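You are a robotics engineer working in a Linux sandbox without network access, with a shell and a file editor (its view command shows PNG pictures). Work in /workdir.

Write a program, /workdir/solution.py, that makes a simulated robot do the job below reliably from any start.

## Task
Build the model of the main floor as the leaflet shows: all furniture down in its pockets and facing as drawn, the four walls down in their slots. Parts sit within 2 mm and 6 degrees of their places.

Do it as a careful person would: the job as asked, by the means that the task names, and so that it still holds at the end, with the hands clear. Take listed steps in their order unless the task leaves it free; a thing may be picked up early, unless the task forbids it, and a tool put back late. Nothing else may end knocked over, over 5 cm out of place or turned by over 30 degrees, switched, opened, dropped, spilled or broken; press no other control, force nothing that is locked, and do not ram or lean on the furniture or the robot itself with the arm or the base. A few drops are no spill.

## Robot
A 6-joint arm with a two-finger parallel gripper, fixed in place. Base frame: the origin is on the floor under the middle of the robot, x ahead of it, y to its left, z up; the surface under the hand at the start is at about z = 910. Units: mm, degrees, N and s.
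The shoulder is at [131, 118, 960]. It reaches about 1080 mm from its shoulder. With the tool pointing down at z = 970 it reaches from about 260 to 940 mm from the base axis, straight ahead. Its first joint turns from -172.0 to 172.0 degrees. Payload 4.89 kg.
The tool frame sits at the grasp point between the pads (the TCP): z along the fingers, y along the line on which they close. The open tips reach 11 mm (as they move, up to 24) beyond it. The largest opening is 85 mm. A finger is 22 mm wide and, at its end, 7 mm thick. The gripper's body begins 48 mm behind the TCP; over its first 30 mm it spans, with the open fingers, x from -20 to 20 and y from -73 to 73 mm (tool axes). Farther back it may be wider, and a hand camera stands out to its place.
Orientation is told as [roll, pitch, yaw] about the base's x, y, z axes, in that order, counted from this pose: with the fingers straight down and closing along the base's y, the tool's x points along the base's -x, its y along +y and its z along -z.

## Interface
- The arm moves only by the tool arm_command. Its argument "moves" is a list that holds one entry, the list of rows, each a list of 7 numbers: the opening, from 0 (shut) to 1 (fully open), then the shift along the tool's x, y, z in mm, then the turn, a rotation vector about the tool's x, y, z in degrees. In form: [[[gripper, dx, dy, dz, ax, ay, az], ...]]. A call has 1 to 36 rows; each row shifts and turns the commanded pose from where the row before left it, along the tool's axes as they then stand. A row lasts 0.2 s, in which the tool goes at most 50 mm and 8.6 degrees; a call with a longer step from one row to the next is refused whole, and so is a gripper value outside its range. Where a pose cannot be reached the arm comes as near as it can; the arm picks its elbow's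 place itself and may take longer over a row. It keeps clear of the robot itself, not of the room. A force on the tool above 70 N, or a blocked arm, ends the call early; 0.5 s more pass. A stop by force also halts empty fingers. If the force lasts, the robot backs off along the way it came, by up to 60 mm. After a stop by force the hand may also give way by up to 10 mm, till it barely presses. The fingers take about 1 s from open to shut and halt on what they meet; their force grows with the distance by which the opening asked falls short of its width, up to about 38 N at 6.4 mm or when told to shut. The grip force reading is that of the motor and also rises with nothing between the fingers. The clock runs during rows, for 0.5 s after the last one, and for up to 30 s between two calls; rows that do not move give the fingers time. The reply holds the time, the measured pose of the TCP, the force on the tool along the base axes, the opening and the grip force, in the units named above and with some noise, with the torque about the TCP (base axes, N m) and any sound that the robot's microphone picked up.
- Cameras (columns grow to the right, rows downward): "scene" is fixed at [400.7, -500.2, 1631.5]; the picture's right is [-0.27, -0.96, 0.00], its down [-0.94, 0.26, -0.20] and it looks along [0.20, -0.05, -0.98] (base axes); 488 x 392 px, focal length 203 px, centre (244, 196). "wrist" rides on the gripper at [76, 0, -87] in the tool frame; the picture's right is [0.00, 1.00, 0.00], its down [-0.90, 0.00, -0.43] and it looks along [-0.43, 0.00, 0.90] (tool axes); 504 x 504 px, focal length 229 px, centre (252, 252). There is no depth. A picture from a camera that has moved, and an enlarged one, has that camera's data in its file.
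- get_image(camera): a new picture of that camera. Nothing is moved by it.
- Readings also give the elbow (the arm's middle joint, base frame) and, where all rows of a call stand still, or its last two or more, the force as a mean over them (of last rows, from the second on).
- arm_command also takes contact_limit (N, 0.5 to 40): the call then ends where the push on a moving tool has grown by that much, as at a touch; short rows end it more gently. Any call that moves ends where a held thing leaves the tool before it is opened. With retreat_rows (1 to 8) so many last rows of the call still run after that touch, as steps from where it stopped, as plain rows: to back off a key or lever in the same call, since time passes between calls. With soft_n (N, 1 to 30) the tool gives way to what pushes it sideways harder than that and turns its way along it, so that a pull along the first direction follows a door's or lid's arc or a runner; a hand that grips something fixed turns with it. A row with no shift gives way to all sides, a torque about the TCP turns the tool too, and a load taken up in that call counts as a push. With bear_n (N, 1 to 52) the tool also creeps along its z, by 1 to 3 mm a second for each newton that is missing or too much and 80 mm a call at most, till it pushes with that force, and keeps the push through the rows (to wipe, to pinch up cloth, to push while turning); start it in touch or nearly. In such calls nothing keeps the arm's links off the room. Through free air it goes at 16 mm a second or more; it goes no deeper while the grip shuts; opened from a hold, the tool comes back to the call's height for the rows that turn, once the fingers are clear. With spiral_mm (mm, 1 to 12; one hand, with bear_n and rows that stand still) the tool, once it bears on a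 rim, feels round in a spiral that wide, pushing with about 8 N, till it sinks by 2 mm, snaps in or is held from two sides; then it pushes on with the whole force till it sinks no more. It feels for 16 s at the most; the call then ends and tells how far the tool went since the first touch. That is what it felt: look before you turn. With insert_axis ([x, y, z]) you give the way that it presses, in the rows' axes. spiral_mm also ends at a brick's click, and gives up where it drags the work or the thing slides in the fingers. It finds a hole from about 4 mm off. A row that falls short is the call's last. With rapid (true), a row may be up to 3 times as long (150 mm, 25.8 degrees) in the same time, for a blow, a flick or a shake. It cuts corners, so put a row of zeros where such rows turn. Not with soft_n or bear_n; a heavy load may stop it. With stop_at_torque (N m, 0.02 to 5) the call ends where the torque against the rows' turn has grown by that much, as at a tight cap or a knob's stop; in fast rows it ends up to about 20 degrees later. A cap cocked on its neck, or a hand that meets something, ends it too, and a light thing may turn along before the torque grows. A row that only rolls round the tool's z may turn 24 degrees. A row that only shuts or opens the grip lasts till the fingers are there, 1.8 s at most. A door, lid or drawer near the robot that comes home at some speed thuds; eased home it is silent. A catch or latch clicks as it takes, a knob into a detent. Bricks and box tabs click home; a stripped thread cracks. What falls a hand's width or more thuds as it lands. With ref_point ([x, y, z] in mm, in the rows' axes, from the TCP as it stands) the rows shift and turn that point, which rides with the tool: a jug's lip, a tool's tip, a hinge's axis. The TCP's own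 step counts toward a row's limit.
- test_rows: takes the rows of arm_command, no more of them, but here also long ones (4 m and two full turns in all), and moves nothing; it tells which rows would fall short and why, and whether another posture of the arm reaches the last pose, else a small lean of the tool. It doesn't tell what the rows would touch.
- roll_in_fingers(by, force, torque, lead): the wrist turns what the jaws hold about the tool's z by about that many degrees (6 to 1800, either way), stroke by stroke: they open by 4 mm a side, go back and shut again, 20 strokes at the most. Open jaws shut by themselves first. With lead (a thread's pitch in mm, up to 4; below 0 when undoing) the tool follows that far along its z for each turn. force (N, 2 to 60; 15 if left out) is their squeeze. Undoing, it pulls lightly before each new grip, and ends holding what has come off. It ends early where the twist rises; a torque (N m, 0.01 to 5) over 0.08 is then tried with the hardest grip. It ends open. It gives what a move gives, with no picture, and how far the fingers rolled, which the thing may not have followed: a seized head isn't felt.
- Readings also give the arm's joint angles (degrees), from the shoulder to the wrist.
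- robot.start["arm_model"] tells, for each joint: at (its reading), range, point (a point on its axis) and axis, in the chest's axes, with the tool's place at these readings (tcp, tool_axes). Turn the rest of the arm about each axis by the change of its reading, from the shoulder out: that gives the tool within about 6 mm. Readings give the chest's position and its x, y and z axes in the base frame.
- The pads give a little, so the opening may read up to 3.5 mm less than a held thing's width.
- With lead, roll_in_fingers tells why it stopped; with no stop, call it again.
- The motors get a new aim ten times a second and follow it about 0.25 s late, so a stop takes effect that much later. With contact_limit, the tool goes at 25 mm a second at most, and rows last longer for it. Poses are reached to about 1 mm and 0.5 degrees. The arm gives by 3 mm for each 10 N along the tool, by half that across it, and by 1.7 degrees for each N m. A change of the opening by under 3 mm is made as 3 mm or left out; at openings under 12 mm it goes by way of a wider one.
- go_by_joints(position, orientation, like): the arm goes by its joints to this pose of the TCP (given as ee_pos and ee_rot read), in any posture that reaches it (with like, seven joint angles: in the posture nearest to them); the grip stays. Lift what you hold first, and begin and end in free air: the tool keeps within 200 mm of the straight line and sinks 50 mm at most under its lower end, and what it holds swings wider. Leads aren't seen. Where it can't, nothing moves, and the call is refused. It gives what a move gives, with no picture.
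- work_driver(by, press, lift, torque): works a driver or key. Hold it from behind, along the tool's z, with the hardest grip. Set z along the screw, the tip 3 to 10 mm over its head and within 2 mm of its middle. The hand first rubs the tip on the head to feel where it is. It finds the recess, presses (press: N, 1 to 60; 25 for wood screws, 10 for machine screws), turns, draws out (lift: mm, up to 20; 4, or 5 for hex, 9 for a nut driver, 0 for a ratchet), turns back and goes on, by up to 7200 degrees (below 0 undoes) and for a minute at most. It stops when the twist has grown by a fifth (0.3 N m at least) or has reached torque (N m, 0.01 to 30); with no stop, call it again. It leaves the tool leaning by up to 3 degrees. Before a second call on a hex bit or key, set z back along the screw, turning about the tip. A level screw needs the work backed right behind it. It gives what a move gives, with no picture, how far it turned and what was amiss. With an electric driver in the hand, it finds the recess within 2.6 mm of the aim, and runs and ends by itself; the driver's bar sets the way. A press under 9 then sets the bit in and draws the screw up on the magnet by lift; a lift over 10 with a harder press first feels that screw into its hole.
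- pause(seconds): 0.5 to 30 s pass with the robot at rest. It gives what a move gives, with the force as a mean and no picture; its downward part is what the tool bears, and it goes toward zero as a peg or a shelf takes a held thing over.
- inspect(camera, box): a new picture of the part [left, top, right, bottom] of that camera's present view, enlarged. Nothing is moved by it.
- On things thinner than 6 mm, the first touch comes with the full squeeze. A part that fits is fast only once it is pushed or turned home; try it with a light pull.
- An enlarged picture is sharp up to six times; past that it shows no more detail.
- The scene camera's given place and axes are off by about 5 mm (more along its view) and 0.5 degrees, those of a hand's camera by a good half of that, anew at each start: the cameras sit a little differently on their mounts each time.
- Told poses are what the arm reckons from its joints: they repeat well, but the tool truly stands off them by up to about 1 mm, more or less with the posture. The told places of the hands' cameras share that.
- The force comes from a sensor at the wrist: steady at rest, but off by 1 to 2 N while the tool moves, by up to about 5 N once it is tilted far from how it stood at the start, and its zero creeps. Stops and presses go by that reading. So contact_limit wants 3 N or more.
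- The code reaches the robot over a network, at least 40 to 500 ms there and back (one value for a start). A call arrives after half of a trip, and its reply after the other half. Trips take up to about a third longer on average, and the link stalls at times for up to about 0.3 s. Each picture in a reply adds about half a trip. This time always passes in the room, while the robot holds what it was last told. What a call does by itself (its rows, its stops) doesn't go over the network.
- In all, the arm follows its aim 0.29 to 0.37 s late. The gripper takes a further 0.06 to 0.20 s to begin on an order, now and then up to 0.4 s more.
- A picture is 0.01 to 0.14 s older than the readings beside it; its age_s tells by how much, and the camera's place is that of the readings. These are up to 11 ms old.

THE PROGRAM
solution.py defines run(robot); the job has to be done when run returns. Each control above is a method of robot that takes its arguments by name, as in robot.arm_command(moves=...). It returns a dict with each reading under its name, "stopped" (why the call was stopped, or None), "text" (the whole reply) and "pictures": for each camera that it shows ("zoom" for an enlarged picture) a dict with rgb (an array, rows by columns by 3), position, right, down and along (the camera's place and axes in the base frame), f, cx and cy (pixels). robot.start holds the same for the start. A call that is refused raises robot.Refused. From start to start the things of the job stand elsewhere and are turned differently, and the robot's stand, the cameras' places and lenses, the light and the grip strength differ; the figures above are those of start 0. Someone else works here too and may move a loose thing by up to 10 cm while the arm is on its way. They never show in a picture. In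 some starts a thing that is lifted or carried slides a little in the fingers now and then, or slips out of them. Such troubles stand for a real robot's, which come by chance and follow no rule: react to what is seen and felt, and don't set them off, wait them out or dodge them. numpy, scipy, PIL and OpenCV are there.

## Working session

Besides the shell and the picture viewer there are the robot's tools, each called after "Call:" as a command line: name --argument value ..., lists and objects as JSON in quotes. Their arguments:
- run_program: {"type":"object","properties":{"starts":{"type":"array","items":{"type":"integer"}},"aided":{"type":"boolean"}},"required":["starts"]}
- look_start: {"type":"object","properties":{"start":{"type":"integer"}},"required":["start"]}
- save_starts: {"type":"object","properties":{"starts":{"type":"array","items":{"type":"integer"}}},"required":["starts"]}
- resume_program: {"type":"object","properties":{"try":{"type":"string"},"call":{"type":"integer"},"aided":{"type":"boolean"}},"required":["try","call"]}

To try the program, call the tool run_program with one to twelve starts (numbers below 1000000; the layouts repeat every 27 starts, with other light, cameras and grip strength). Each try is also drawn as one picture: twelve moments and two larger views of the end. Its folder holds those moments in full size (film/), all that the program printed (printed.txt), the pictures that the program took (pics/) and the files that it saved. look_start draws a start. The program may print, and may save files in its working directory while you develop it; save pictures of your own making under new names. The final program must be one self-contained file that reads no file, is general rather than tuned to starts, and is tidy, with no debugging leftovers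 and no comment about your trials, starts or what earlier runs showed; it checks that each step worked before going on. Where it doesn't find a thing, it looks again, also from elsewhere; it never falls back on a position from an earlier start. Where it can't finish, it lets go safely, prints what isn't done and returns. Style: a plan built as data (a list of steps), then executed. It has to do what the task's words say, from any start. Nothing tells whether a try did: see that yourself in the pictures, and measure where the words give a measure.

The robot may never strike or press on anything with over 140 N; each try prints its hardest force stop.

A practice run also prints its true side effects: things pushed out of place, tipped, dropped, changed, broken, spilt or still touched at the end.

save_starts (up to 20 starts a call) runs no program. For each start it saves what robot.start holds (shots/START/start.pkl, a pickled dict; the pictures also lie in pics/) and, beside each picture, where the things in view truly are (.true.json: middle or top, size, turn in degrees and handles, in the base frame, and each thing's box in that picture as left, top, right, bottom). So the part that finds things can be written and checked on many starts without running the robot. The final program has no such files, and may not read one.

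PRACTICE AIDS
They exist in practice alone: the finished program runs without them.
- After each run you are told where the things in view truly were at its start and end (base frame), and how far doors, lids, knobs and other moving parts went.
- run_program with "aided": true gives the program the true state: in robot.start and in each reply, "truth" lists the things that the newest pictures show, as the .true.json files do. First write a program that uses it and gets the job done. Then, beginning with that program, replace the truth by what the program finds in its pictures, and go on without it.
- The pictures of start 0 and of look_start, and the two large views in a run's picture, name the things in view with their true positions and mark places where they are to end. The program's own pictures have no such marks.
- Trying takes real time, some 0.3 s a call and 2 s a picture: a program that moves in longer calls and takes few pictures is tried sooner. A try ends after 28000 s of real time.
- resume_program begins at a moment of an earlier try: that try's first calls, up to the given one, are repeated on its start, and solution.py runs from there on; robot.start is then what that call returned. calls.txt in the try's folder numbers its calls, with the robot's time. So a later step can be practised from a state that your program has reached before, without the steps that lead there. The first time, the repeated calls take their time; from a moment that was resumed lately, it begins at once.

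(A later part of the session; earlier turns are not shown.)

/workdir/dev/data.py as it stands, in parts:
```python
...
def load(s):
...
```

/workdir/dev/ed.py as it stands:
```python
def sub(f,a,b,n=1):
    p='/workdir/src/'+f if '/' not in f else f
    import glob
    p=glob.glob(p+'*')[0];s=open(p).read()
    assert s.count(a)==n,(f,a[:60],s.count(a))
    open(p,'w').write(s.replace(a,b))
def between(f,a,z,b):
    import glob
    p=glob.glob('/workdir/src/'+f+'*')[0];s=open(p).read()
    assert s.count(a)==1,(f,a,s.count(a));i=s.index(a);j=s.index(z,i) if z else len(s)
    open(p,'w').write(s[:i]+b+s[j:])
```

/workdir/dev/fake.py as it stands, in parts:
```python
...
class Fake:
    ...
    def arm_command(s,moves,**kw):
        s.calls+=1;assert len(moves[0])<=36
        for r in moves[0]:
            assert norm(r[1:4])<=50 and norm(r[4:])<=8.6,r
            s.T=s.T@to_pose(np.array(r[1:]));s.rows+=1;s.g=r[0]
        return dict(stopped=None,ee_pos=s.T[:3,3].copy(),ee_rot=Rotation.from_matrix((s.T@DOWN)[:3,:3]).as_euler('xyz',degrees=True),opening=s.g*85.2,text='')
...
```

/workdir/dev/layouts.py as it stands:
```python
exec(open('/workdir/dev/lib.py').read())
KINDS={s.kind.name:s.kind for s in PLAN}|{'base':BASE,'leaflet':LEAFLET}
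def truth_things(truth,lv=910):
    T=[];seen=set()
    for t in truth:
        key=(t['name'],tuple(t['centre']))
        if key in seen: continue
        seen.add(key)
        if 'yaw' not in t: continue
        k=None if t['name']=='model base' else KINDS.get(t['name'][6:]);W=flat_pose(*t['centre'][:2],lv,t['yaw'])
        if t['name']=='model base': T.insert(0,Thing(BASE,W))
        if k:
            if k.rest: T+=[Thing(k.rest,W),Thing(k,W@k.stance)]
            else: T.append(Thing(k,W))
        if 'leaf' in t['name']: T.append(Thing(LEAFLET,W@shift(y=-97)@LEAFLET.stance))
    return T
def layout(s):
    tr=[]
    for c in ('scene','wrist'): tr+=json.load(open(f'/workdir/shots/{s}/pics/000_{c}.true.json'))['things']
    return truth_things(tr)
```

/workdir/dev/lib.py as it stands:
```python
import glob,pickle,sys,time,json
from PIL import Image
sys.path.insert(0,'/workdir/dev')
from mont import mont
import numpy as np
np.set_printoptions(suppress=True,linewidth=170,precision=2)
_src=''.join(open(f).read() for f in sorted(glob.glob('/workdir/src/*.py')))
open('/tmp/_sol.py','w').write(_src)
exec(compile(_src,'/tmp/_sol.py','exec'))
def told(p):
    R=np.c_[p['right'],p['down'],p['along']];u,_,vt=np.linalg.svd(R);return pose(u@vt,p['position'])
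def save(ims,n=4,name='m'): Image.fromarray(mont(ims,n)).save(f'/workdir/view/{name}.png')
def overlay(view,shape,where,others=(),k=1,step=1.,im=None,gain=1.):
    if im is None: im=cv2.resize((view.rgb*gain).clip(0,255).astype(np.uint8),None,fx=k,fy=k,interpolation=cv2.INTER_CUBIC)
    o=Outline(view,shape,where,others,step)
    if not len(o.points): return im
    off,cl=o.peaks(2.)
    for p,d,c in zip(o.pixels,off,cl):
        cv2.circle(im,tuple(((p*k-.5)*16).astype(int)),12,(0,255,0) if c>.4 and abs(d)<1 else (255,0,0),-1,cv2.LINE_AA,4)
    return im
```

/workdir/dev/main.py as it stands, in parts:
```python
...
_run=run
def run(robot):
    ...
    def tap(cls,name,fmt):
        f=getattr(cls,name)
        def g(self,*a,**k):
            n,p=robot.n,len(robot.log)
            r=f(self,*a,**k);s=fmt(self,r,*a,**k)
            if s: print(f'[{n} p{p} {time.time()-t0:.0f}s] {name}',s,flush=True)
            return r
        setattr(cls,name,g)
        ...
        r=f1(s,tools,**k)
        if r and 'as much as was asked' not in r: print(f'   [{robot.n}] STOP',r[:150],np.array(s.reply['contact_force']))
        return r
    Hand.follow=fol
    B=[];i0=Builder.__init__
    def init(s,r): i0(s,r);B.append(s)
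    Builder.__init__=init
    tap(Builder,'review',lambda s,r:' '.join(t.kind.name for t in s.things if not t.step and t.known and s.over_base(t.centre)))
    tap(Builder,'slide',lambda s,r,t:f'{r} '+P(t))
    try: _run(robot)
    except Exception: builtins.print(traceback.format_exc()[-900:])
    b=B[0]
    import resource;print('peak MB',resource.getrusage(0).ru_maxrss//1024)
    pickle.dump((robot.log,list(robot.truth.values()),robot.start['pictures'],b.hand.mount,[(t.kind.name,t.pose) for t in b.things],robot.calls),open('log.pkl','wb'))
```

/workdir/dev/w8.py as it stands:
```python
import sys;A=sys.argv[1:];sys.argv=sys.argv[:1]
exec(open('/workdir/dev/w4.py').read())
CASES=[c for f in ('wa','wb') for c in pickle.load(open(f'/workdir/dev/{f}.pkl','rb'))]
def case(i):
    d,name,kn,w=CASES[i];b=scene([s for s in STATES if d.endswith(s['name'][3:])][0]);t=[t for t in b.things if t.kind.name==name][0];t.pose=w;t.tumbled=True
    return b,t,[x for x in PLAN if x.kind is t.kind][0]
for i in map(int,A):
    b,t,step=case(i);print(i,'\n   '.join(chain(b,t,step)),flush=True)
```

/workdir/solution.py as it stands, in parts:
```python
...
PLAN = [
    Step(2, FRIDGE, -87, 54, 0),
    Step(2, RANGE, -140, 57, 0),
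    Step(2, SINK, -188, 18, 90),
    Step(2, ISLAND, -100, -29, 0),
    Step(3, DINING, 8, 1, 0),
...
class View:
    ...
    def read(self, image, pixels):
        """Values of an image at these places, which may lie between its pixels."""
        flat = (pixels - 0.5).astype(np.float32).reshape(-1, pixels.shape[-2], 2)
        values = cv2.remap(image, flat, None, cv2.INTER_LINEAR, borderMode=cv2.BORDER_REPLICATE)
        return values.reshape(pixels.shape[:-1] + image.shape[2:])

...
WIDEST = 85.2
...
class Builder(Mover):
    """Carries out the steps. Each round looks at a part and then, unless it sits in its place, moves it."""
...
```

```bash
cd /workdir; cat src/60_arm.py src/70_hand.py src/80_room.py
```

```text
# ------------------------------------------------- the arm and what it may hit

SHOULDER = np.array([60.0, 0.0, 960.0])
UPPER_ARM, FOREARM, SIDE, WRIST, HAND = 425.0, 392.2, 134.0, 100.0, 242.0
JOINT_RANGE = np.array([(-107, -28, 9, -55, 22, -172), (110, 108, 155, 215, 158, 172)])
JOINT_SWEEP = np.array([11.0, 11.0, 7.0, 4.5, 4.0, 1.6])    # mm that a degree sweeps, roughly
DOWN = pose(np.diag([-1.0, 1.0, -1.0]))
LENS = shift(76, 0, -87.5)
WIDEST = 85.2


def about_axis(degrees, radius, z):
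    return (SHOULDER + radius * heading(degrees)) * (1, 1, 0) + z * Z


def joints_for(tools):
    """Joint angles (elbow up) for tool poses; NaN where one is out of reach."""
    x, z = tools[..., :3, 0], tools[..., :3, 2]
    wrist = tools[..., :3, 3] - HAND * z - SHOULDER
    with np.errstate(invalid="ignore"):
        q1 = np.arctan2(wrist[..., 1], wrist[..., 0]) - np.arcsin(SIDE / norm(wrist[..., :2], axis=-1))
        out = np.stack([np.cos(q1), np.sin(q1), 0 * q1], -1)
        pitch = np.arctan2(-(z * out).sum(-1), -z[..., 2])
        link = np.cos(pitch)[..., None] * out - np.sin(pitch)[..., None] * Z
        r, h = ((wrist - WRIST * link) * out).sum(-1), (wrist - WRIST * link)[..., 2]
        q3 = np.arccos((r * r + h * h - UPPER_ARM ** 2 - FOREARM ** 2) / (2 * UPPER_ARM * FOREARM))
        q2 = np.arctan2(r, h) - np.arctan2(FOREARM * np.sin(q3), UPPER_ARM + FOREARM * np.cos(q3))
        q5 = np.arccos((z * np.cross(Z, out)).sum(-1))
        q6 = np.arctan2((np.cross(x, link) * z).sum(-1), -(link * x).sum(-1))
    return np.degrees(np.stack([q1, q2, q3, q2 + q3 - pitch, q5, q6], -1))


def within_range(joints):
    """Whether the joints allow these angles, and the elbow keeps off the robot's body behind the shoulder."""
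    q1, q2, q3 = joints.T[:3]
    off_body = (q2 > np.interp(q1, (-95, -82, 30, 60), (-8, -28, -28, -11))) & ((q1 > -84) | (q2 + q3 > 72))
    return off_body & ((joints >= JOINT_RANGE[0]) & (joints <= JOINT_RANGE[1])).all(-1)


def arm_at(joints):
    """For rows of joint angles: the tool's poses, and balls (x, y, z, radius) that cover the links."""
    q1, q2, q3, q4, q5, q6 = np.radians(np.atleast_2d(joints)).T[..., None]
    out, side, pitch = np.cos(q1) * X + np.sin(q1) * Y, np.cos(q1) * Y - np.sin(q1) * X, q2 + q3 - q4
    elbow = SHOULDER + UPPER_ARM * (np.sin(q2) * out + np.cos(q2) * Z)
    cuff = elbow + FOREARM * (np.sin(q2 + q3) * out + np.cos(q2 + q3) * Z)
    link = np.cos(pitch) * out - np.sin(pitch) * Z
    wrist = cuff + SIDE * side + WRIST * link
    z = np.cos(q5) * side - np.sin(q5) * (np.sin(pitch) * out + np.cos(pitch) * Z)
    x = -np.cos(q6) * link - np.sin(q6) * np.cross(z, link)
    tools = np.tile(np.eye(4), (len(z), 1, 1))
    tools[:, :3] = np.stack([x, np.cross(z, x), z, wrist + HAND * z], -1)
    links = [(SHOULDER + 110 * side, SHOULDER + 162 * side, 60, 2),
             (SHOULDER + 138 * side, elbow + 138 * side, 60, 11), (elbow + 27 * side, elbow + 147 * side, 68, 4),
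             (elbow + 7 * side, cuff + 7 * side, 55, 16), (cuff - 13 * side, cuff + SIDE * side, 55, 6),
             (cuff + SIDE * side, wrist + 10 * link, 52, 5), (wrist - 20 * z, wrist + 110 * z, 46, 6)]
    balls = [np.c_[a + t * (b - a), np.full(len(z), radius)]
             for a, b, radius, count in links for t in np.linspace(0, 1, count)]
    return tools, np.stack(balls, 1)


def tip_reach(opening):
    """How far the finger tips reach beyond the TCP."""
    return np.sqrt(57.5 ** 2 - (opening / 2 - 5.7) ** 2) - 33


@functools.cache
def hand_shape(opening):
    """The gripper in the tool's frame. The first four pieces are the pads and their backs."""
    y, tip = opening / 2, tip_reach(opening)
    knuckle, low = 55 + 7 * opening / WIDEST, -63 - 24 * (opening / WIDEST) ** 2
    finger = [(11, y, y + 7, tip - 37.5, tip), (8, y + 7, y + 13.5, tip - 37.5, tip - 7),
              (14, y + 1, y + 31, tip - 56, tip - 37.5), (19.5, y + 1.5, y + 14, tip - 56, tip - 39),
              (14, y + 20, (y + 25 + knuckle) / 2 + 7, min(low, tip - 66), tip - 47),
              (14, 30, knuckle + 7, -92, min(low + 8, tip - 66)), (19.5, 0, y + 8, -80, min(tip - 56, -46))]
    pieces = [box(-half, half, *sorted((s * y0, s * y1)), z0, z1, BLACK)
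              for half, y0, y1, z0, z1 in finger for s in (-1, 1)]
    return Shape(*pieces, box(-30, 30, -44, 44, -100, -68, BLACK), post(0, 0, 39, -145, -78, BLACK),
                 box(-54, -30, -20, 20, -126, -80, BLACK), box(30, 70, -12, 12, -132, -104, BLACK),
                 box(64, 100, -18, 18, -120, -86, BLACK))


@functools.cache
def balls_of(shape, margin=0.0, first=0):
    """Balls (x, y, z, radius) that fill a shape's solid pieces, from this one on."""
    balls = []
    for kind, lo, hi in list(zip(shape.kind, shape.lo, shape.hi))[first:]:
        radius = min((hi - lo).min() / 2, 12.0)
        if kind == HOLE or radius < 0.8:
            continue
        step = max(1.7 * radius, 6.0)
        middles = lattice(*[np.linspace(a + radius, b - radius, int(np.ceil((b - a - 2 * radius) / step)) + 1)
                            for a, b in zip(lo, hi)])
        if kind == POST:
            axis, room = (lo + hi)[:2] / 2, (hi[0] - lo[0]) / 2 - radius
            away = middles[:, :2] - axis
            middles[:, :2] = axis + unit(away) * np.minimum(norm(away, axis=1), room)[:, None]
        else:
            balls += [[*corner, margin] for corner in lattice(*zip(lo, hi))]
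        balls += [[*middle, radius + margin] for middle in middles]
    return np.array(balls)


def carried(tools, balls):
    """Balls that ride on each of these poses."""
    middles = balls[:, :3] @ tools[:, :3, :3].transpose(0, 2, 1) + tools[:, None, :3, 3]
    return np.dstack([middles, np.broadcast_to(balls[:, 3], middles.shape[:2])])


def room_for(balls, bodies, enough=40.0):
    """For each set of balls, its least distance from the bodies, if that is less than enough."""
    least = np.full(len(balls), enough)
    owner, flat = np.repeat(np.arange(len(balls)), balls.shape[1]), balls.reshape(-1, 4)
    lowest, highest = flat[:, :3] - flat[:, 3:] - enough, flat[:, :3] + flat[:, 3:] + enough
    for shape, where in bodies:
        corners = apply(where, shape.corners)
        near = np.flatnonzero(lowest[:, 2] < corners[:, 2].max())
        near = near[((lowest[near] < corners.max(0)) & (highest[near] > corners.min(0))).all(1)]
        if len(near):
            distance = shape.distance(apply(inv(where), flat[near, :3])) - flat[near, 3]
            np.minimum.at(least, owner[near], distance)
    return least


@dataclass
class Space:
    """The bodies (shape, pose) among which the arm moves, with this opening and load (shape, pose in the tool)."""
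    bodies: list
    opening: float
    load: tuple = None

    def room(self, joints):
        """For rows of joint angles: the clearance, below zero for a clash, and the hand's lowest height."""
        joints = np.atleast_2d(joints)
        allowed = within_range(joints)
        tools, links = arm_at(np.nan_to_num(joints))
        hand = carried(tools, balls_of(hand_shape(round(self.opening)), 1.0))
        if self.load:
            hand = np.hstack([hand, carried(tools @ self.load[1], balls_of(self.load[0]))])
        room = np.minimum(room_for(np.hstack([links[:, 2:], hand]), self.bodies),
                          4 * room_for(links[:, :2], self.bodies))
        own = norm(hand[:, ::5, None, :3] - links[:, None, 4:31:2, :3], axis=3) - links[:, None, 4:31:2, 3]
        allowed &= own.min((1, 2)) > 25
        return np.where(allowed, room, -99.0), (hand[..., 2] - hand[..., 3]).min(1)

    def room_along(self, *tools):
        """The least clearance on straight lines through these tool poses."""
        joints = joints_for(np.array(straight(tools, 9.0)))
        if not within_range(joints).all() or abs(np.diff(joints, axis=0)).max(initial=0) > 20:
            return -99.0
        return self.room(joints)[0].min()

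    def route(self, start, goal, cruise):
        """Joint angles along a free way, above the cruise height where it can be; None if there is none."""
        ends = np.array([start, goal])
        tools = arm_at(ends)[0]
        inward = unit((SHOULDER - tools[:, :3, 3]) * (1, 1, 0))
        nodes = [start, goal]
        for tool, way in zip(tools, inward):
            for rise in (40, 90, 160, 260):
                lifted = joints_for(np.array([shift(*(rise * Z + back * way)) @ tool for back in range(0, 300, 20)]))
                nodes += list(lifted[within_range(lifted)][:1])
        nodes += [(q1, q2, 80, 80 + q2, 90, q6) for q1, *_, q6 in (*ends, ends.mean(0)) for q2 in (0, 18)]
        nodes += list((ends[np.arange(40) % 2] + HALTON[:40] * (8, 9, 16, 20, 16, 25) - (0, 7, 0, 0, 0, 0)))
        nodes = np.array(nodes)
        room = self.room(nodes)[0]
        keep = (room > 4) | (np.arange(len(nodes)) < 2)
        nodes, room = nodes[keep], room[keep]
        cost = norm((nodes[:, None] - nodes) * JOINT_SWEEP, axis=2) + 30
        legs = {}
        for _ in range(150):
            total, before = csgraph.dijkstra(cost, indices=1, return_predecessors=True)
            if total[0] > 1e6:
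                return None
            way = [0]
            while way[-1] != 1:
                way.append(before[way[-1]])
            unchecked = [leg for leg in zip(way, way[1:]) if leg not in legs]
            if not unchecked:
                return np.vstack([legs[leg] for leg in zip(way, way[1:])])
            for a, b in unchecked:
                joints = np.linspace(nodes[a], nodes[b], int(cost[a, b] / 10))
                clear, lowest = self.room(joints)
                run = norm(np.diff(arm_at(joints)[0][:, :2, 3], axis=0), axis=1)
                cost[a, b] += 3 * run @ (lowest[1:] < cruise) + 2 * np.maximum(20 - clear, 0).sum()
                cost[a, b] = cost[b, a] = 1e7 if clear.min() < min(4, room[a], room[b]) - 0.5 else cost[a, b]
                legs[a, b], legs[b, a] = joints, joints[::-1]
        return None

    def low_route(self, start, goal):
        """Joint angles along a free way that keeps a load as low as it can; None if there is none."""
        ends = arm_at([start, goal])[0]
        distance, angle = gap(*ends)
        tools = arm_at(np.linspace(start, goal, int(max(distance / 30, angle / 10)) + 3))[0]
        tools[:, :3, 3] = np.linspace(*ends[:, :3, 3], len(tools))
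        aside = heading(bearing((ends[1] - ends[0])[:, 3]) + 90)

        def joints_at(nodes):
            """A node is a step of the way, a lane (6 is the middle one) and a storey."""
            poses = np.array([blend(tools[int(i)], tools[int(np.ceil(i))], i % 1) for i in nodes[:, 0]])
            poses[:, :3, 3] += np.outer(nodes[:, 1] - 6, 35 * aside) + np.outer(nodes[:, 2], 22 * Z)
            return joints_for(poses)

        size, first, last = (len(tools), 13, 9), (0, 6, 0), (len(tools) - 1, 6, 0)
        nodes = lattice(*map(np.arange, size))
        room = np.hstack([self.room(joints_at(part))[0] for part in np.array_split(nodes, len(tools))]).reshape(size)
        toll = np.where(room > min(8, room[first], room[last]) - 0.1, 1, np.inf)
        toll *= 1 + np.arange(9) + np.maximum(20 - room, 0) / 2
        way = cheapest_way(toll, first, last)
        if way is None:
            return None
        fine = np.vstack([*(np.linspace(a, b, 5, endpoint=False) for a, b in zip(way, way[1:])), last])
        for width in (9, 5, 1):
            padded = np.pad(fine, ((width // 2, width // 2), (0, 0)), "edge")
            joints = joints_at(ndimage.uniform_filter1d(padded, width, axis=0).clip(0, np.subtract(size, 1)))
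            if self.room(joints)[0].min() > min(7, room[first], room[last]) - 1:
                return joints
        return None


def cheapest_way(toll, first, goal):
    """The cells of a grid of tolls that lead from the first to the goal (an index or mask); None if none do."""
    steps, inner = lattice(*[(-1, 0, 1)] * toll.ndim), (slice(1, -1),) * toll.ndim
    to_go = np.full(toll.shape, np.inf)
    to_go[goal] = 0
    while True:
        padded = np.pad(to_go, 1, constant_values=np.inf)
        options = np.array([np.roll(padded, -step, range(toll.ndim))[inner] + toll * (norm(step) + 0.01)
                            for step in steps])
        if (options >= to_go).all():
            break
        to_go = np.minimum(to_go, options.min(0))
    way = [first]
    while 0 < to_go[way[-1]] < np.inf:
        way.append(tuple(way[-1] + steps[options[(slice(None), *way[-1])].argmin()]))
    return None if np.isinf(to_go[first]) else np.array(way)


def straight(tools, step):
    """Poses on straight lines through these, at most step mm and 0.17 step degrees apart."""
    poses = [tools[0]]
    for a, b in zip(tools, tools[1:]):
        distance, angle = gap(a, b)
        count = max(int(np.ceil(max(distance, angle / 0.17) / step)), 1)
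        poses += [blend(a, b, (i + 1) / count) for i in range(count)]
    return poses


# ------------------------------------------------------ driving the robot

class Trouble(Exception):
    """Something did not go as it should."""


def camera_of(picture):
    u, _, v = np.linalg.svd(np.c_[picture["right"], picture["down"], picture["along"]])
    return pose(u @ v, picture["position"])


class Hand:
    """The robot, moved by poses in the base frame."""

    def __init__(self, robot):
        self.robot, self.reply = robot, robot.start
        self.aim, self.asked = self.tool, WIDEST    # the commanded pose, as well as it is known, and opening
        self.lens = inv(self.tool) @ camera_of(robot.start["pictures"]["wrist"])
        self.focal = robot.start["pictures"]["wrist"]["f"]
        self.mount = np.eye(4)      # the camera's true pose, seen from its told pose

    @property
    def tool(self):
        rotation = Rotation.from_euler("xyz", self.reply["ee_rot"], degrees=True).as_matrix()
        return pose(rotation, self.reply["ee_pos"]) @ DOWN

    @property
    def joints(self):
        return joints_for(self.tool)

    @property
    def opening(self):
        return float(np.clip(self.reply["opening"], 0, WIDEST))

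    def send(self, rows, **options):
        grip = float(np.clip(self.asked / WIDEST, 0, 1))
        try:
            self.reply = self.robot.arm_command(moves=[[[grip, *map(float, row)] for row in rows]], **options)
        except self.robot.Refused as refusal:
            raise Trouble(f"a move was refused: {refusal}") from None
        return self.reply["stopped"]

    def follow(self, tools, **options):
        """Goes through these poses, a row for each, and comes to rest. Returns why it stopped, if it did."""
        aims = [self.aim, *tools, tools[-1], tools[-1]]
        rows = [to_vector(inv(a) @ b) for a, b in zip(aims, aims[1:])]
        for first in range(0, len(rows), 36):
            stopped = self.send(rows[first:first + 36], **options)
            if stopped or gap(self.tool, aims[min(first + 36, len(rows))])[0] > 15:
                self.aim = self.tool
                return stopped or "the arm fell short"
        self.aim = blend(tools[-1], self.tool, min(0.5 + gap(aims[0], tools[-1])[0] / 200, 1))
        return None

    def line(self, *tools, step=12.0, **options):
        return self.follow(straight([self.aim, *tools], step)[1:], **options)

    def travel(self, joints, space):
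        """Follows a route, the more slowly the less room it has."""
        tools, pace = arm_at(joints)[0], np.clip(1.2 * space.room(joints)[0], 14, 46)
        rows = [self.aim]
        for tool, following, step in zip(tools, tools[1:], ndimage.minimum_filter1d(pace, 7)):
            distance, angle = gap(rows[-1], following)
            if max(distance, angle / 0.17) > step:
                rows.append(tool)
        return self.follow(straight([*rows, tools[-1]], 47)[1:])

    def feel_in(self):
        """Feels round in a spiral, pushing lightly downward, till the load sinks into its hole."""
        self.send([np.zeros(6)] * 3, bear_n=9, spiral_mm=3, insert_axis=(-self.tool[2, :3]).tolist())
        self.aim = self.tool

    def grip(self, opening):
        self.asked = opening
        self.send([np.zeros(6)])
        return self.opening

    def picture(self, target, radius):
        """A view from the hand's camera, enlarged to so many mm around the target."""
        x, y, depth = apply(inv(self.tool @ self.lens @ self.mount), target)
        half = float(np.clip(self.focal * radius * norm((x, y, depth)) / depth ** 2, 42, 251))
        u, v = np.clip(252 + self.focal * np.array([x, y]) / depth, half, 504 - half).tolist()
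        picture = self.robot.inspect(camera="wrist", box=[u - half, v - half, u + half, v + half])["pictures"]["zoom"]
        fingers = Shape(*hand_shape(round(self.opening)).grown(1.2)[:14])
        return View(picture, camera_of(picture) @ self.mount, [(fingers, self.tool)])


# ------------------------------------------------ what stands on the table

@dataclass(eq=False)
class Thing:
    kind: Kind
    pose: np.ndarray
    step: Step = None       # the step by which it is built in
    view: View = None       # a close view from above that is yet to be used
    measured: bool = False  # whether it was examined since it last may have moved
    known: bool = False     # whether its kind is beyond doubt
    tumbled: bool = False   # whether it may have come to lie any way up
    refused: tuple = ()     # grasps that have failed on it where it is

    @property
    def body(self):
        return self.kind.shape, self.pose

    @property
    def centre(self):
        return apply(self.pose, self.kind.shape.centre)


def slab(towards, near, top):
    """A body that begins so far from the arm's first axis, in this direction."""
    return Shape(box(near, 1600, -1500, 1500, 600, top, STONE)), flat_pose(*SHOULDER[:2], 0, towards)


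class Workplace:
    """The hand, what is known of the things around it, and the ways to look at them."""

    def __init__(self, robot):
        self.hand, self.things, self.level = Hand(robot), [], TABLE_HEIGHT
        self.edge = 0.0, 400.0      # direction and distance of the table's near edge
        self.unseen = []            # space that may hold things not yet found
        self.load = self.grasp = None       # the part in the fingers, and how it is held
        self.fallen = None          # a part that has slipped out and is yet to be looked for
        eye = robot.start["pictures"]["scene"]["position"]
        self.scene_camera = Shape(box(-40, 40, -40, 40, -30, 60, BLACK)), shift(*eye)

    @property
    def table(self):
        return slab(*self.edge, self.level)

    def bodies(self, *but):
        return [thing.body for thing in self.things if thing not in but]

    def near(self, point, *but):
        """The bodies that may hide or touch something at this point."""
        return [thing.body for thing in self.things
                if thing not in but and norm(thing.centre - point) < thing.kind.shape.radius + 190]

    def space(self):
        bodies = [self.table, self.scene_camera, *self.unseen, *self.bodies(self.load)]
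        load = self.load and (self.load.kind.shape, inv(self.grasp.tool))
        return Space(bodies, max(self.hand.opening, self.hand.asked), load)

    def go(self, tool):
        space = self.space()
        ends = self.hand.joints, joints_for(tool)
        joints = space.low_route(*ends) if self.load else None
        if joints is None:
            joints = space.route(*ends, self.level + WALL_HEIGHT + 20)
        stopped = "there is no free way" if joints is None else self.hand.travel(joints, space)
        self.check_load()
        if stopped:
            raise Trouble(f"the arm did not get there: {stopped}")

    def carry(self, *tools, **options):
        self.hand.line(*tools, **options)
        self.check_load()

    def check_load(self):
        if self.load:
            self.load.pose = self.hand.tool @ inv(self.grasp.tool)
            if self.hand.opening < self.grasp.width / 2:
                self.load, self.fallen = None, self.load
                raise Trouble("it slipped out of the fingers")

    def viewpoints(self, target, distance, slant, azimuths, roll=180, points=None, blockers=()):
        """Tool poses, best first, from which the camera sees the points at a target about as wished."""
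        a, b, c, d, e, f = HALTON.T
        slants, aside = np.clip(slant + 55 * b ** 3, 0, 62), 180 * a ** 3
        distances = distance * 1.7 ** (0.6 * c ** 3 + 0.4 * c ** 4)
        angles = np.c_[np.resize(azimuths, len(a)) + aside, 180 - slants, roll * d]
        sight = Rotation.from_euler("ZYZ", angles, degrees=True)
        tools = np.tile(np.eye(4), (len(a), 1, 1))
        tools[:, :3, :3] = (sight * Rotation.from_euler("YX", np.c_[8 + 8 * e, 12 * f], degrees=True)).as_matrix()
        eyes = target - distances[:, None] * sight.apply(Z)
        tools[:, :3, 3] = eyes - tools[:, :3, :3] @ self.hand.lens[:3, 3]
        joints = joints_for(tools)
        cost = (((slants - slant) / 12) ** 2 + (np.log(distances / distance) / 0.25) ** 2 + (aside / 25) ** 2
                + norm((joints - self.hand.joints) * JOINT_SWEEP, axis=1) / 400 + 3 * (1 + tools[:, 2, 2]))
        reachable = np.flatnonzero(within_range(joints))
        order, space, chosen = reachable[np.argsort(cost[reachable])], self.space(), []
        for first in range(0, len(order), 40):
            batch = order[first:first + 40]
            for i in batch[space.room(joints[batch])[0] > 15]:
                chosen.append((cost[i] + (0 if points is None else 25 * hidden(points, eyes[i], blockers)), i))
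            if chosen and min(chosen)[0] < cost[batch[-1]]:
                break
        return [tools[i] for _, i in sorted(chosen)]

    def look(self, target, radius, *wishes, **more):
        """Goes where the target can be seen, and takes a picture of so many mm around it."""
        for tool in self.viewpoints(target, *wishes, **more)[:4]:
            with contextlib.suppress(Trouble):
                self.go(tool)
                return self.hand.picture(target, radius)
        raise Trouble("there is no place to look from")

    def looks(self, wishes):
        """The views for as many of these wishes as can be met."""
        views = []
        for wish in wishes:
            with contextlib.suppress(Trouble):
                views.append(self.look(*wish))
        return views
```

```bash
cd /workdir; (OMP_NUM_THREADS=1 timeout 560 python3 dev/w8.py 3 8 > /tmp/o1.txt 2>&1 &  OMP_NUM_THREADS=1 timeout 560 python3 dev/w8.py 9 10 > /tmp/o2.txt 2>&1; wait); cat /tmp/o1.txt /tmp/o2.txt; sed -n 118,172p src/90_build.py
```

```text
3 BLOCKED 31s, slide False [ 785. -132.  934.]->[ 785. -132.  934.] 4s
8 at(61,53) lean120 bite15 tw58 open48 elev68 cost 26.7+12.0+0.5 -> wall rest up0 36s
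   at(19,104) lean60 bite40 tw0 open24 elev60 cost 10.8+0.5+0.5 -> base up1 0s
9 BLOCKED 47s, slide True [787.  83. 914.]->[384. 411. 915.] 1s
   at(-49,104) lean0 bite27 tw35 open43 elev35 cost 2.0+6.8+0.7 -> base up1 1s
10 BLOCKED 53s, slide True [ 598. -273.  915.]->[ 368. -409.  915.] 1s
   at(48,60) lean60 bite30 tw50 open60 elev50 cost 9.7+9.7+0.7 -> wall rest up1 8s
   at(0,104) lean0 bite27 tw0 open24 elev90 cost 0.0+0.6+0.6 -> base up1 1s
        else:
            views, step = [hand.picture(thing.centre, 1.1 * shape.radius + 6)], shape.radius / 35
            best = align(views, shape, thing.pose, (0.03, 0.2, 1, 0.2, 0.6, 0.3), others, pinch, step)
            if best.support < 0.65 or doubt(best) > 3:
                slid = best_fit(views, best.pose, (8, 0, 16, 0, 8, 0), (3, 0.2, 3, 0.2, 3, 0.5), 40, step, 0.35)
                if doubt(slid) > 3:
                    best = max(best, slid, key=lambda match: match.evidence() - doubt(match))
        if best.support > 0.45 and best.count > 50:
            thing.pose, self.grasp = best.pose, Grasp(inv(best.pose) @ hand.tool, self.grasp.width)

    def bring(self, sites):
        """Carries the load to above one of the sites, as it truly lies in the fingers. Returns that berth."""
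        for _ in range(3):
            planned = self.grasp
            berth = cheapest(site.berth(planned) for site in sites)
            if berth is None:
                break
            self.go(berth.lift[-1])
            self.look_at_load()
            if max(gap(planned.tool, self.grasp.tool)) < 4:
                return berth
        raise Trouble("it cannot be set down there as it lies in the fingers")

    def put(self, sites):
        """Sets the load down on one of the sites, and draws the hand back."""
        berth, thing = self.bring(sites), self.load
        where, depth = berth.site.where, berth.site.depth(berth.site.where)
        seat = self.seat_of(thing.kind, where)
        if seat is self.base:
            self.insert(inv(seat.pose) @ where, depth)
        elif seat:
            self.stand_in(seat, inv(seat.pose) @ where, depth)
        else:
            self.carry(shift(z=9) @ where @ self.grasp.tool, step=5, contact_limit=6)
            self.carry(shift(z=-6) @ where @ self.grasp.tool, step=2, contact_limit=4)
        self.load = None
        self.let_go(thing, berth)

    def insert(self, place, depth):
        """Lines the load up with its place on the base, and lowers it in."""
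        thing, hand, shape = self.load, self.hand, self.load.kind.shape

        def look_at_base():
            at = apply(self.base.pose, place[:3, 3])
            view = hand.picture(at, 90 + 0.4 * shape.radius)
            view.hand.append((Shape(*shape.grown(1)), thing.pose))
            if not self.track_base([view], at, thing):
                self.carry(shift(z=20) @ hand.tool)
                self.survey_base()
                raise Trouble("the base was not where it had been")

        look_at_base()
        for _ in range(3):
            above = self.base.pose @ place @ shift(z=depth)
            if thing.kind.rest:
```

```bash
cd /workdir; cat src/81_survey.py
```

```text
ALL_ROUND = tuple(range(0, 360, 30))
BASE_VIEWS = ((0, 8), (90, 8), (-90, 8), (160, 10), (20, 45), (-80, 45))    # azimuth and slant


class Surveyor(Workplace):
    """Finds the table, the base, the leaflet and the parts, and finds again what has moved."""

    def __init__(self, robot):
        super().__init__(robot)
        self.base = None
        self.mistaken = []      # sightings that a closer look did not bear out

    def survey(self):
        bearings = (-45, 0, 45)
        self.unseen = [slab(b, near, self.level + height) for b in bearings
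                       for near, height in ((560, LEAFLET_HEIGHT), (330, WALL_HEIGHT))]
        scene = self.hand.robot.start["pictures"]["scene"]
        scene = View(scene, camera_of(scene))
        self.find_base(scene, self.looks((about_axis(b, 620, self.level), 2000, 540, 33, [b], 10) for b in bearings))
        self.find_edge()
        self.find_leaflet(scene)
        for attempt in range(3):
            self.sweep(attempt)
            if not self.missing():
                break

    @property
    def ahead(self):
        return bearing(self.base.centre - SHOULDER)

    def find_edge(self):
        self.edge = self.ahead, 200.0
        view = self.look(about_axis(self.ahead, 360, self.level), 2000, 400, 0, [self.ahead], 10)
        towards, distance, clear = spot_edge(view, self.ahead)
        if clear > 0.3:
            self.edge = towards, distance - 4

    def find_leaflet(self, scene):
        """Finds the leaflet, which stands taller than all else, and measures it with the hand's camera."""
        score, where = spot_leaflet(scene, self.ahead, self.level)
        guesses = [apply(where, LEAFLET.shape.centre)] if score > 0.6 else []
        guesses += [about_axis(self.ahead + aside, 1000, self.level + 130) for aside in (20, -20, 0, 40, -40)]
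        for guess in guesses:
            for view in self.looks([(guess, 420, 560, 58, [bearing(guess - SHOULDER)], 10)]):
                score, where = spot_leaflet(view, self.ahead, self.level)
                if score > 0.6:
                    match = align([view], LEAFLET.shape, where, (4, 4, 1, 0, 0, 1), step=8, frame=shift(*where[:3, 3]))
                    self.things.append(Thing(LEAFLET, match.pose))
                    return
        raise Trouble("the leaflet was not found")

    def find_base(self, scene, views):
        """Finds the base in wide views, then measures it and the camera's mount from close by."""
        proposals = Chart([scene, *views], flat_pose(400, 0, self.level, 0), (550, 900), 7).proposals(BASE)[:4]
        matches = [align(views, BASE.shape, where, (10, 10, 3, 0, 0, 3), step=5) for where in proposals]
        for match in sorted(matches, key=lambda match: -match.evidence()):
            middle = apply(match.pose, BASE_TOP * Z)
            ahead = bearing(middle - SHOULDER)
            close = self.looks((middle, 190, 370, slant, [ahead + azimuth], 10) for azimuth, slant in BASE_VIEWS)
            if len(close) >= 3:
                where = align(close, BASE.shape, match.pose, (5, 5, 2, 0, 0, 1.5), step=4).pose
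                mount, where, support = calibrate(close, where)
                if support > 0.55:
                    self.hand.mount, self.level, self.base = self.hand.mount @ mount, where[2, 3], Thing(BASE, where)
                    self.things.append(self.base)
                    return
        raise Trouble("the base was not found")

    def track_base(self, views, at, *but):
        """Corrects the base's pose, and that of what is built in, by views of a point of it."""
        others, frame = self.near(at, self.base, *but), pose(self.base.pose[:3, :3], at)
        first, *more = (align(views, BASE.shape, self.base.pose @ shift(x), (wide, wide, 1, 0, 0, wide / 4), others,
                              frame, step=2) for x, wide in ((0, 1.5), (0, 4), (-5, 3), (5, 3)))
        match = max([first, *(m for m in more if m.support > first.support + 0.015)], key=lambda m: m.support)
        if match.support > 0.45:
            self.move_base(match.pose)
        return match.support > 0.45 or match.count < 60

    def survey_base(self):
        """Views of the base with what is built in, by which it is found anew if it has moved."""
        before, centre = self.base.pose, self.base.centre
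        views = self.looks((centre, 250, 400, 12, [self.ahead + azimuth]) for azimuth in (0, 120, 240))
        if self.track_base(views, centre):
            return views
        for where in Chart(views, shift(*before[:3, 3]), (150, 150), 4).proposals(BASE)[:4]:
            self.move_base(align(views, BASE.shape, where, (6, 6, 1, 0, 0, 2), step=4).pose)
            if self.track_base(views, self.base.centre):
                return views
        self.move_base(before)
        raise Trouble("the base was not found again")

    def move_base(self, where):
        change = where @ inv(self.base.pose)
        for thing in self.things:
            if thing.step or thing is self.base:
                thing.pose = change @ thing.pose

    def over_base(self, point):
        return covers(*self.base.body, point)

    def missing(self):
        """The kinds of the parts whose places are not known; a family goes by its first kind."""
        count = collections.Counter(family(step.kind)[0] for step in PLAN)
        return list((count - collections.Counter(family(thing.kind)[0] for thing in self.things)).elements())

    def sweep(self, attempt, fallen=False):
        """Looks over the whole table for the missing parts; three attempts in a row look from different places."""
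        span, further, slant = ((55, 0, 0), (62, 70, 12), (69, -50, 24))[attempt % 3]
        ahead, wishes = self.ahead, []
        for ring, out in enumerate(np.array([470, 700, 930]) + further):
            for aside in spaced(-span, span, np.degrees(310 / out))[::(-1) ** ring]:
                wishes.append((about_axis(ahead + aside, out, self.level), 230, 410, slant, ALL_ROUND))
        self.search(self.high_looks(wishes), shift(*about_axis(ahead, 650, 0)) @ turn(Z, ahead), (500, 950), fallen)

    def search_around(self, point, reach, fallen):
        """Looks for the missing parts within reach of a point."""
        spot, outward = np.r_[point[:2], self.level], bearing(point - SHOULDER)
        views = self.high_looks((spot, reach + 20, 230 + reach, 15, [outward + azimuth]) for azimuth in (0, 120, 240))
        self.search(views, shift(*point[:2]), (reach + 30, reach + 30), fallen)

    def high_looks(self, wishes):
        """Views for which the arm stays above all that may stand on the table unseen."""
        self.unseen = [slab(*self.edge, self.level + WALL_HEIGHT)]
        views = self.looks(wishes)
        self.unseen = []
        return views

    def search(self, views, frame, half, fallen):
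        """Adds the missing parts that these views show: walls first, since they hide the rest."""
        charts = {floor: Chart(views, shift(z=self.level + floor) @ frame, half, 2.5)
                  for floor in ((0, BASE_TOP) if fallen else (0,))}

        @functools.cache
        def sighter(kind, way_up, floor):
            proposals = charts[floor].proposals(kind, way_up)
            if kind.rest and way_up:
                return (self.sighting_of_plate(views, kind, where) for where in proposals[:2])
            return (self.sighting(views, kind, where, fallen) for where in proposals
                    if self.over_base(where[:3, 3]) == bool(floor) and self.has_room(kind, where))

        furniture = list(dict.fromkeys(step.kind for step in PLAN if not step.kind.rest))
        for kinds in ([MIRROR_WALL], [WIDE_WALL], furniture):
            sightings = []
            for least in (0.55, 0.45, 0.4):
                for kind, floor in itertools.product(set(kinds) & set(self.missing()), charts):
                    for way_up in range(len(ways_up(kind)) if fallen else 1):
                        sightings += itertools.islice(sighter(kind, way_up, floor), self.missing().count(kind) + 1)
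                for score, thing in sorted(sightings, key=lambda sighting: -sighting[0]):
                    wanted = score > least and family(thing.kind)[0] in self.missing()
                    if wanted and self.has_room(thing.kind, thing.pose):
                        self.add(thing)
            if fallen and WIDE_WALL in kinds:
                self.track_rests(views, self.rests())

    def add(self, thing):
        """Takes note of a part, and of the rest with which a wall was sighted."""
        if thing.kind.rest and not thing.tumbled and not self.seat_of(thing.kind, thing.pose):
            rest = Thing(thing.kind.rest, thing.pose @ inv(thing.kind.stance))
            self.things = [other for other in self.things
                           if other not in self.rests() or not clashes(*rest.body, [other.body])] + [rest]
        self.things.append(thing)

    def rests(self):
        return [thing for thing in self.things if any(thing.kind is step.kind.rest for step in PLAN)]

    def track_rests(self, views, rests):
        """Corrects the poses of rests, which a wall may have nudged, and forgets those that are gone."""
        for rest in rests:
            shape, others = rest.kind.shape, self.near(rest.centre, rest)
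            seen_in = best_views(views, shape, rest.pose, others, 3)
            first, *more = (align(seen_in, shape, rest.pose @ shift(y=y), (wide, wide, 0.3, 0, 0, wide), others, step=3)
                            for y, wide in ((0, 1.5), (0, 8), (-20, 8), (20, 8)))
            match = max([first, *more], key=lambda match: match.evidence() + 10 * (match is first))
            if match.support > 0.45 and match.count > 40:
                rest.pose = match.pose
            elif first.support < 0.25 and first.count > 150 and not self.load:
                self.things.remove(rest)

    def seat_of(self, kind, where):
        """The base or the rest in or on which a part stands in this pose; None if there is none."""
        corners = apply(where, kind.shape.corners)
        if not kind.rest:
            return self.base if self.over_base(corners.mean(0)) else None
        foot = corners[np.argsort(corners[:, 2])[:4]].mean(0)
        if abs(where[2, 1]) > 0.2 or foot[2] > self.level + BASE_TOP + 2:
            return None
        return next((seat for seat in (self.base, *self.rests()) if covers(*seat.body, foot)), None)

    def has_room(self, kind, where):
        centre = apply(where, kind.shape.centre)
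        firm = self.near(centre, *(self.rests() if kind.rest else ()))
        return not (clashes(kind.shape, where, firm) or any(
            thing.kind in family(kind) and norm(thing.centre - centre) < 6 for thing in self.mistaken))

    def sighting(self, views, kind, where, fallen):
        """A proposal fitted to the views, and how well it agrees with them in edges and colours."""
        thing = Thing(kind, where)
        others = self.near(thing.centre)
        views = best_views(views, kind.shape, where, others, 3)
        others += [(kind.rest.shape, where @ inv(kind.stance))] if kind.rest else []
        level = not fallen or kind.rest
        spread = (2, 2, 0.3, 0, 0, 100 / max(kind.shape.radius, 25)) if level else (2, 2, 2, 5, 5, 5)
        match = self.identify(views, thing, spread, others, 15)
        return likelihood(views, thing.kind.shape, match, others), thing

    def sighting_of_plate(self, views, kind, where):
        """The same for a wall that has fallen, by its outline alone."""
        shape, others = plate(kind), self.near(apply(where, kind.shape.centre))
        views, match = best_views(views, shape, where, [], 3), Match(where)
        for spread, hiding in ((5, []), (2.5, []), (1.5, others)):
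            match = align(views, shape, match.pose, [spread] * 6, hiding, step=shape.radius / 15)
        return likelihood(views, shape, match, others), Thing(kind, match.pose, tumbled=True)

    def identify(self, views, thing, spread, others, fineness):
        """Fits a thing to the views, trying the kinds and facings that could be taken for it."""
        step = thing.kind.shape.radius / fineness
        fits = [align(views, *thing.body, spread, others, thing.pose, step)]
        if thing.kind.rest:     # a wall may lean in its seat, and its long edges fit anywhere along it
            shape = plate(thing.kind)
            rough = align(views, shape, thing.pose, spread, others, thing.pose, step).pose
            along = max((align(views, shape, rough @ shift(x), (12, 0.3, *np.minimum(spread[2:], 0.5)), others, rough,
                               step) for x in (0, -30, 30, -60, 60)), key=Match.evidence).pose
            fits += [align(views, thing.kind.shape, where, np.minimum(spread, (1.5, 1.5, 1.5, 0.7, 0.5, 0.5)), others,
                           where, step) for where in (along, thing.pose @ turn(X, 4), thing.pose @ turn(X, -4))]
        best = first = max(fits, key=Match.evidence)
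        thing.pose, bar = first.pose, first.evidence() + 0.04 * abs(first.evidence()) + 2
        if first.support < 0.22:
            return first
        known = [thing.kind, *(other.kind for other in self.things if other.step)]
        kinds = [thing.kind, *(kind for kind in family(thing.kind) if not thing.known and kind not in known)]
        spread = np.minimum(spread, (3, 1, 3, 0.7, 0.5, 0.5) if thing.kind.rest else 3)
        for kind, turned in [(kind, turned) for kind in kinds for turned in doubles(kind, thing.tumbled)][1:]:
            match = align(views, kind.shape, first.pose @ turned, spread, others, first.pose, step)
            if match.evidence() > bar:
                thing.kind, thing.pose, best, bar = kind, match.pose, match, match.evidence()
        return best

    def examine(self, thing):
        """Measures a part from close by. If it is not there, it is searched for nearby."""
        shape, centre = thing.kind.shape, thing.centre
        sight = dict(points=apply(thing.pose, shape.edges(shape.radius / 3)[0]), blockers=self.near(centre, thing))
        radius, distance = max(1.25 * shape.radius, 50), 190 + 0.7 * shape.radius
        faces = [bearing(thing.pose[:, 1]) + angle for angle in (160, 200, -20, 20)[:2 if thing.tumbled else 4]]
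        views = [self.look(centre, radius, distance, 42, faces, **sight),
                 thing.view or self.look(centre, radius, distance, 10, ALL_ROUND, **sight)]
        if self.over_base(centre):
            self.track_base(views, centre, thing)
        others, thing.view = self.near(centre, thing), None
        tries = []
        for spread in ((2, 2, 2, 4, 1, 1.5) if thing.kind.rest else (2, 2, 2, 1.5, 1.5, 3), (5, 5, 5, 6, 6, 8)):
            trial = replace(thing)
            tries.append((self.identify(views, trial, spread, others, 25).support, trial))
            if tries[-1][0] > 0.7:
                break
        support, best = max(tries, key=lambda entry: entry[0])
        if support > 0.5:
            thing.kind, thing.pose, thing.measured, thing.known = best.kind, best.pose, True, support > 0.7
            return
        self.mistaken.append(thing)
        self.lose(thing)

    def lose(self, thing, fallen=False):
        """Forgets a part's place and looks for it there, ever more widely."""
        self.things.remove(thing)
        before = set(self.things)
        for reach, lying in ((160 if thing.kind.rest else 130, fallen), (250, True)):
            if family(thing.kind)[0] in self.missing():
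                self.search_around(thing.centre, reach, lying)
        for wall_found in (found for found in self.things if found.tumbled and found not in before):
            middle = plate(wall_found.kind).centre
            flips = (wall_found.pose @ turn_about(middle, axis, 180) for axis in (0 * X, X, Y, Z))
            wall_found.pose = min(flips, key=lambda where: gap(where, thing.pose)[1])
```

```bash
cd /workdir; cat dev/spy.py; cat dev/post.py | head -60; OMP_NUM_THREADS=1 timeout 500 python3 dev/t9.py 2 11
```

```text
import pickle
class Spy:
    def __init__(s,r): s.r=r;s.start=r.start;s.Refused=r.Refused;s.log=[];s.last=r.start;s.truth={};s.n=0;s.calls=[];s.hook=None;s.note(r.start)
    def note(s,rep):
        s.last_truth=rep.get('truth') or []
        for t in rep.get('truth') or []: s.truth[(t['name'],tuple(t['centre']))]={k:v for k,v in t.items() if k!='box'}
    def __getattr__(s,n):
        def call(**kw):
            if n=='arm_command' and s.hook: return s.hook(kw)
            rep=getattr(s.r,n)(**kw);s.note(rep);s.n+=1
            if 'ee_pos' in rep: s.last=rep
            s.calls.append((n,kw,{k:v for k,v in rep.items() if k not in('pictures','truth')}))
            for p in rep.get('pictures',{}).values():
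                s.log.append(dict(p,rgb=cv2.imencode('.jpg',p['rgb'],[1,97])[1],ee_pos=s.last['ee_pos'],ee_rot=s.last['ee_rot'],opening=s.last['opening'],call=s.n,truth=[t for t in s.last_truth if 'wall' in t['name']]))
            return rep
        return call
np.set_printoptions(suppress=True,linewidth=170,precision=2)
KINDS={s.kind.name:s.kind for s in PLAN}
def truth_things(truth,lv=910):
    T=[]
    for t in truth:
        if 'yaw' not in t: continue
        k=KINDS.get(t['name'][6:]);W=flat_pose(*t['centre'][:2],lv,t['yaw'])
        if t['name']=='model base': T.insert(0,Thing(BASE,W))
        if k:
            if k.rest: T+=[Thing(k.rest,W),Thing(k,W@k.stance)]
            else: T.append(Thing(k,W))
        if 'leaf' in t['name']: T.append(Thing(LEAFLET,W@shift(y=-97)@LEAFLET.stance))
    return T
# post-mortem helpers: load(run dir) -> log, Builder with the final things
exec(open('/workdir/dev/lib.py').read())
exec(open("/workdir/dev/_states.py").read())
KINDS={s.kind.name:s.kind for s in PLAN}|{'base':BASE,'leaflet':LEAFLET}
def tool_of(p): return pose(Rotation.from_euler('xyz',p['ee_rot'],degrees=True).as_matrix(),p['ee_pos'])@DOWN
def mkview(p,mount=np.eye(4)): return View(p,told(p)@mount,[(Shape(*hand_shape(round(min(p['opening'],85))).grown(1.2)[:14]),tool_of(p))])
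def mortem(d):
    log,truth,start,mount,things=pickle.load(open(glob.glob(f'/workdir/runs/{d}*/log.pkl')[0],'rb'))[:5]
    for p in log: p['rgb']=cv2.imdecode(p['rgb'],1)
    T=[];mr=next((np.array(w)[:2,3] for S in STATES if d.endswith(S["name"][3:]) for n,w,i in S["things"] if n=="mirror wall"),np.zeros(2))
    for n,w in things:
        if n=='wall rest': T.append(Thing(last.kind.rest or (MIRROR_WALL if norm(w[:2,3]-mr)<30 else WIDE_WALL).rest,w));last=T[-1]
        else: T.append(Thing(KINDS[n],w));last=T[-1]
    return log,start,mount,T

class Fake:
    def __init__(s,start): s.start=dict(pictures=start,ee_pos=[500,0,1200],ee_rot=[0,0,0],opening=85)
def builder(start,T):
    b=Builder(Fake(start));b.things=T;b.base=T[0];b.level=T[0].pose[2,3];return b
def calls_of(d): return pickle.load(open(glob.glob(f'/workdir/runs/{d}*/log.pkl')[0],'rb'))[5]
2 fridg h32/42 r17 L535 0.4s; range h37/65 r13 L629 0.4s; sink  h33/42 r17 L413 0.4s; islan h45/74 r12 L613 0.5s; dinin h32/42 r21 L648 0.5s; chair h70/98 r15 L372 0.4s; chair h32/42 r14 L495 0.5s; chair h32/42 r19 L497 0.6s; chair h32/42 r19 L530 0.5s; lamp  h32/42 r20 L508 0.4s; sofa h32/42 r18 L438 0.5s; coffe h33/42 r19 L508 0.4s; mirro h41/42 r21 L139 0.3s; cupbo h42/42 r16 L91 0.2s; wide  h42/42 r22 L50 0.1s; three?
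11 fridg h32/42 r16 L515 0.4s; range h33/42 r17 L643 0.5s; sink  h46/57 r19 L157 0.4s; islan h30/42 r20 L715 0.6s; dinin h32/42 r19 L446 0.4s; chair ST(w20 l10 tw0 c1) h21/21 r21 L426 0.4s; chair h41/59 r19 L334 0.4s; chair h35/54 r11 L713 0.5s; chair h32/42 r17 L470 0.4s; chair h32/42 r19 L471 0.5s; lamp  h50/97 r7 L593 0.3s; sofa ST(w34 l40 tw0 c4) h21/22 r21 L249 0.6s; sofa h39/58 r20 L217 0.7s; coffe h32/42 r18 L396 0.4s; mirro h41/42 r18 L122 0.3s; cupbo h42/42 r18 L78 0.2s; wide  h42/42 r18 L103 0.2s; three?
```

```bash
cd /workdir; cat > dev/drop.py <<'EOF'
def inject(robot):
    import zlib
    rng=np.random.default_rng(zlib.crc32(str(robot.start['pictures']['scene']['position']).encode()))
    names=list(rng.permutation([s.kind.name for s in PLAN if s.kind.rest])[:NDROP]);fb=Builder.bring
    def br(b,sites):
        if b.load.kind.name in names:
            names.remove(b.load.kind.name);at=rng.uniform(0,1)
            def hook(kw):
                rows=[list(r) for r in kw['moves'][0]];k=int(at*max(len(rows)-2,1));g=min(1,(b.grasp.width+12)/WIDEST)
                rows=rows[:k]+[[g]+r[1:] for r in rows[k:k+2]]
                robot.hook=None;robot.arm_command(moves=[rows]);robot.arm_command(moves=[[[g]+[0]*6]*2])
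                r=robot.arm_command(moves=[[[0.]+[0]*6]]);print(f'   [{robot.n}] LET GO {b.load.kind.name} row {k}/{len(kw["moves"][0])}')
                return dict(r,stopped='the held thing left the tool (practice)')
            robot.hook=hook
        return fb(b,sites)
    Builder.bring=br
NDROP=1
EOF
python3 - <<'EOF'
exec(open('/workdir/dev/ed.py').read())
sub('/workdir/dev/main.py',"    try: _run(robot)","    if 'inject' in globals(): inject(robot)\n    try: _run(robot)")
sub('/workdir/dev/main.py',"    tap(Builder,'slide'","    tap(Builder,'stand_in',lambda s,*a:'ok')\n    tap(Builder,'slide'")
EOF
cat > dev/mkdrop.sh <<'EOF'
cd /workdir; cat src/*.py dev/spy.py dev/drop.py dev/main.py > solution.py; python3 -c "import ast;ast.parse(open('solution.py').read())"
EOF
bash dev/mkdrop.sh
```

```text
(no output)
```

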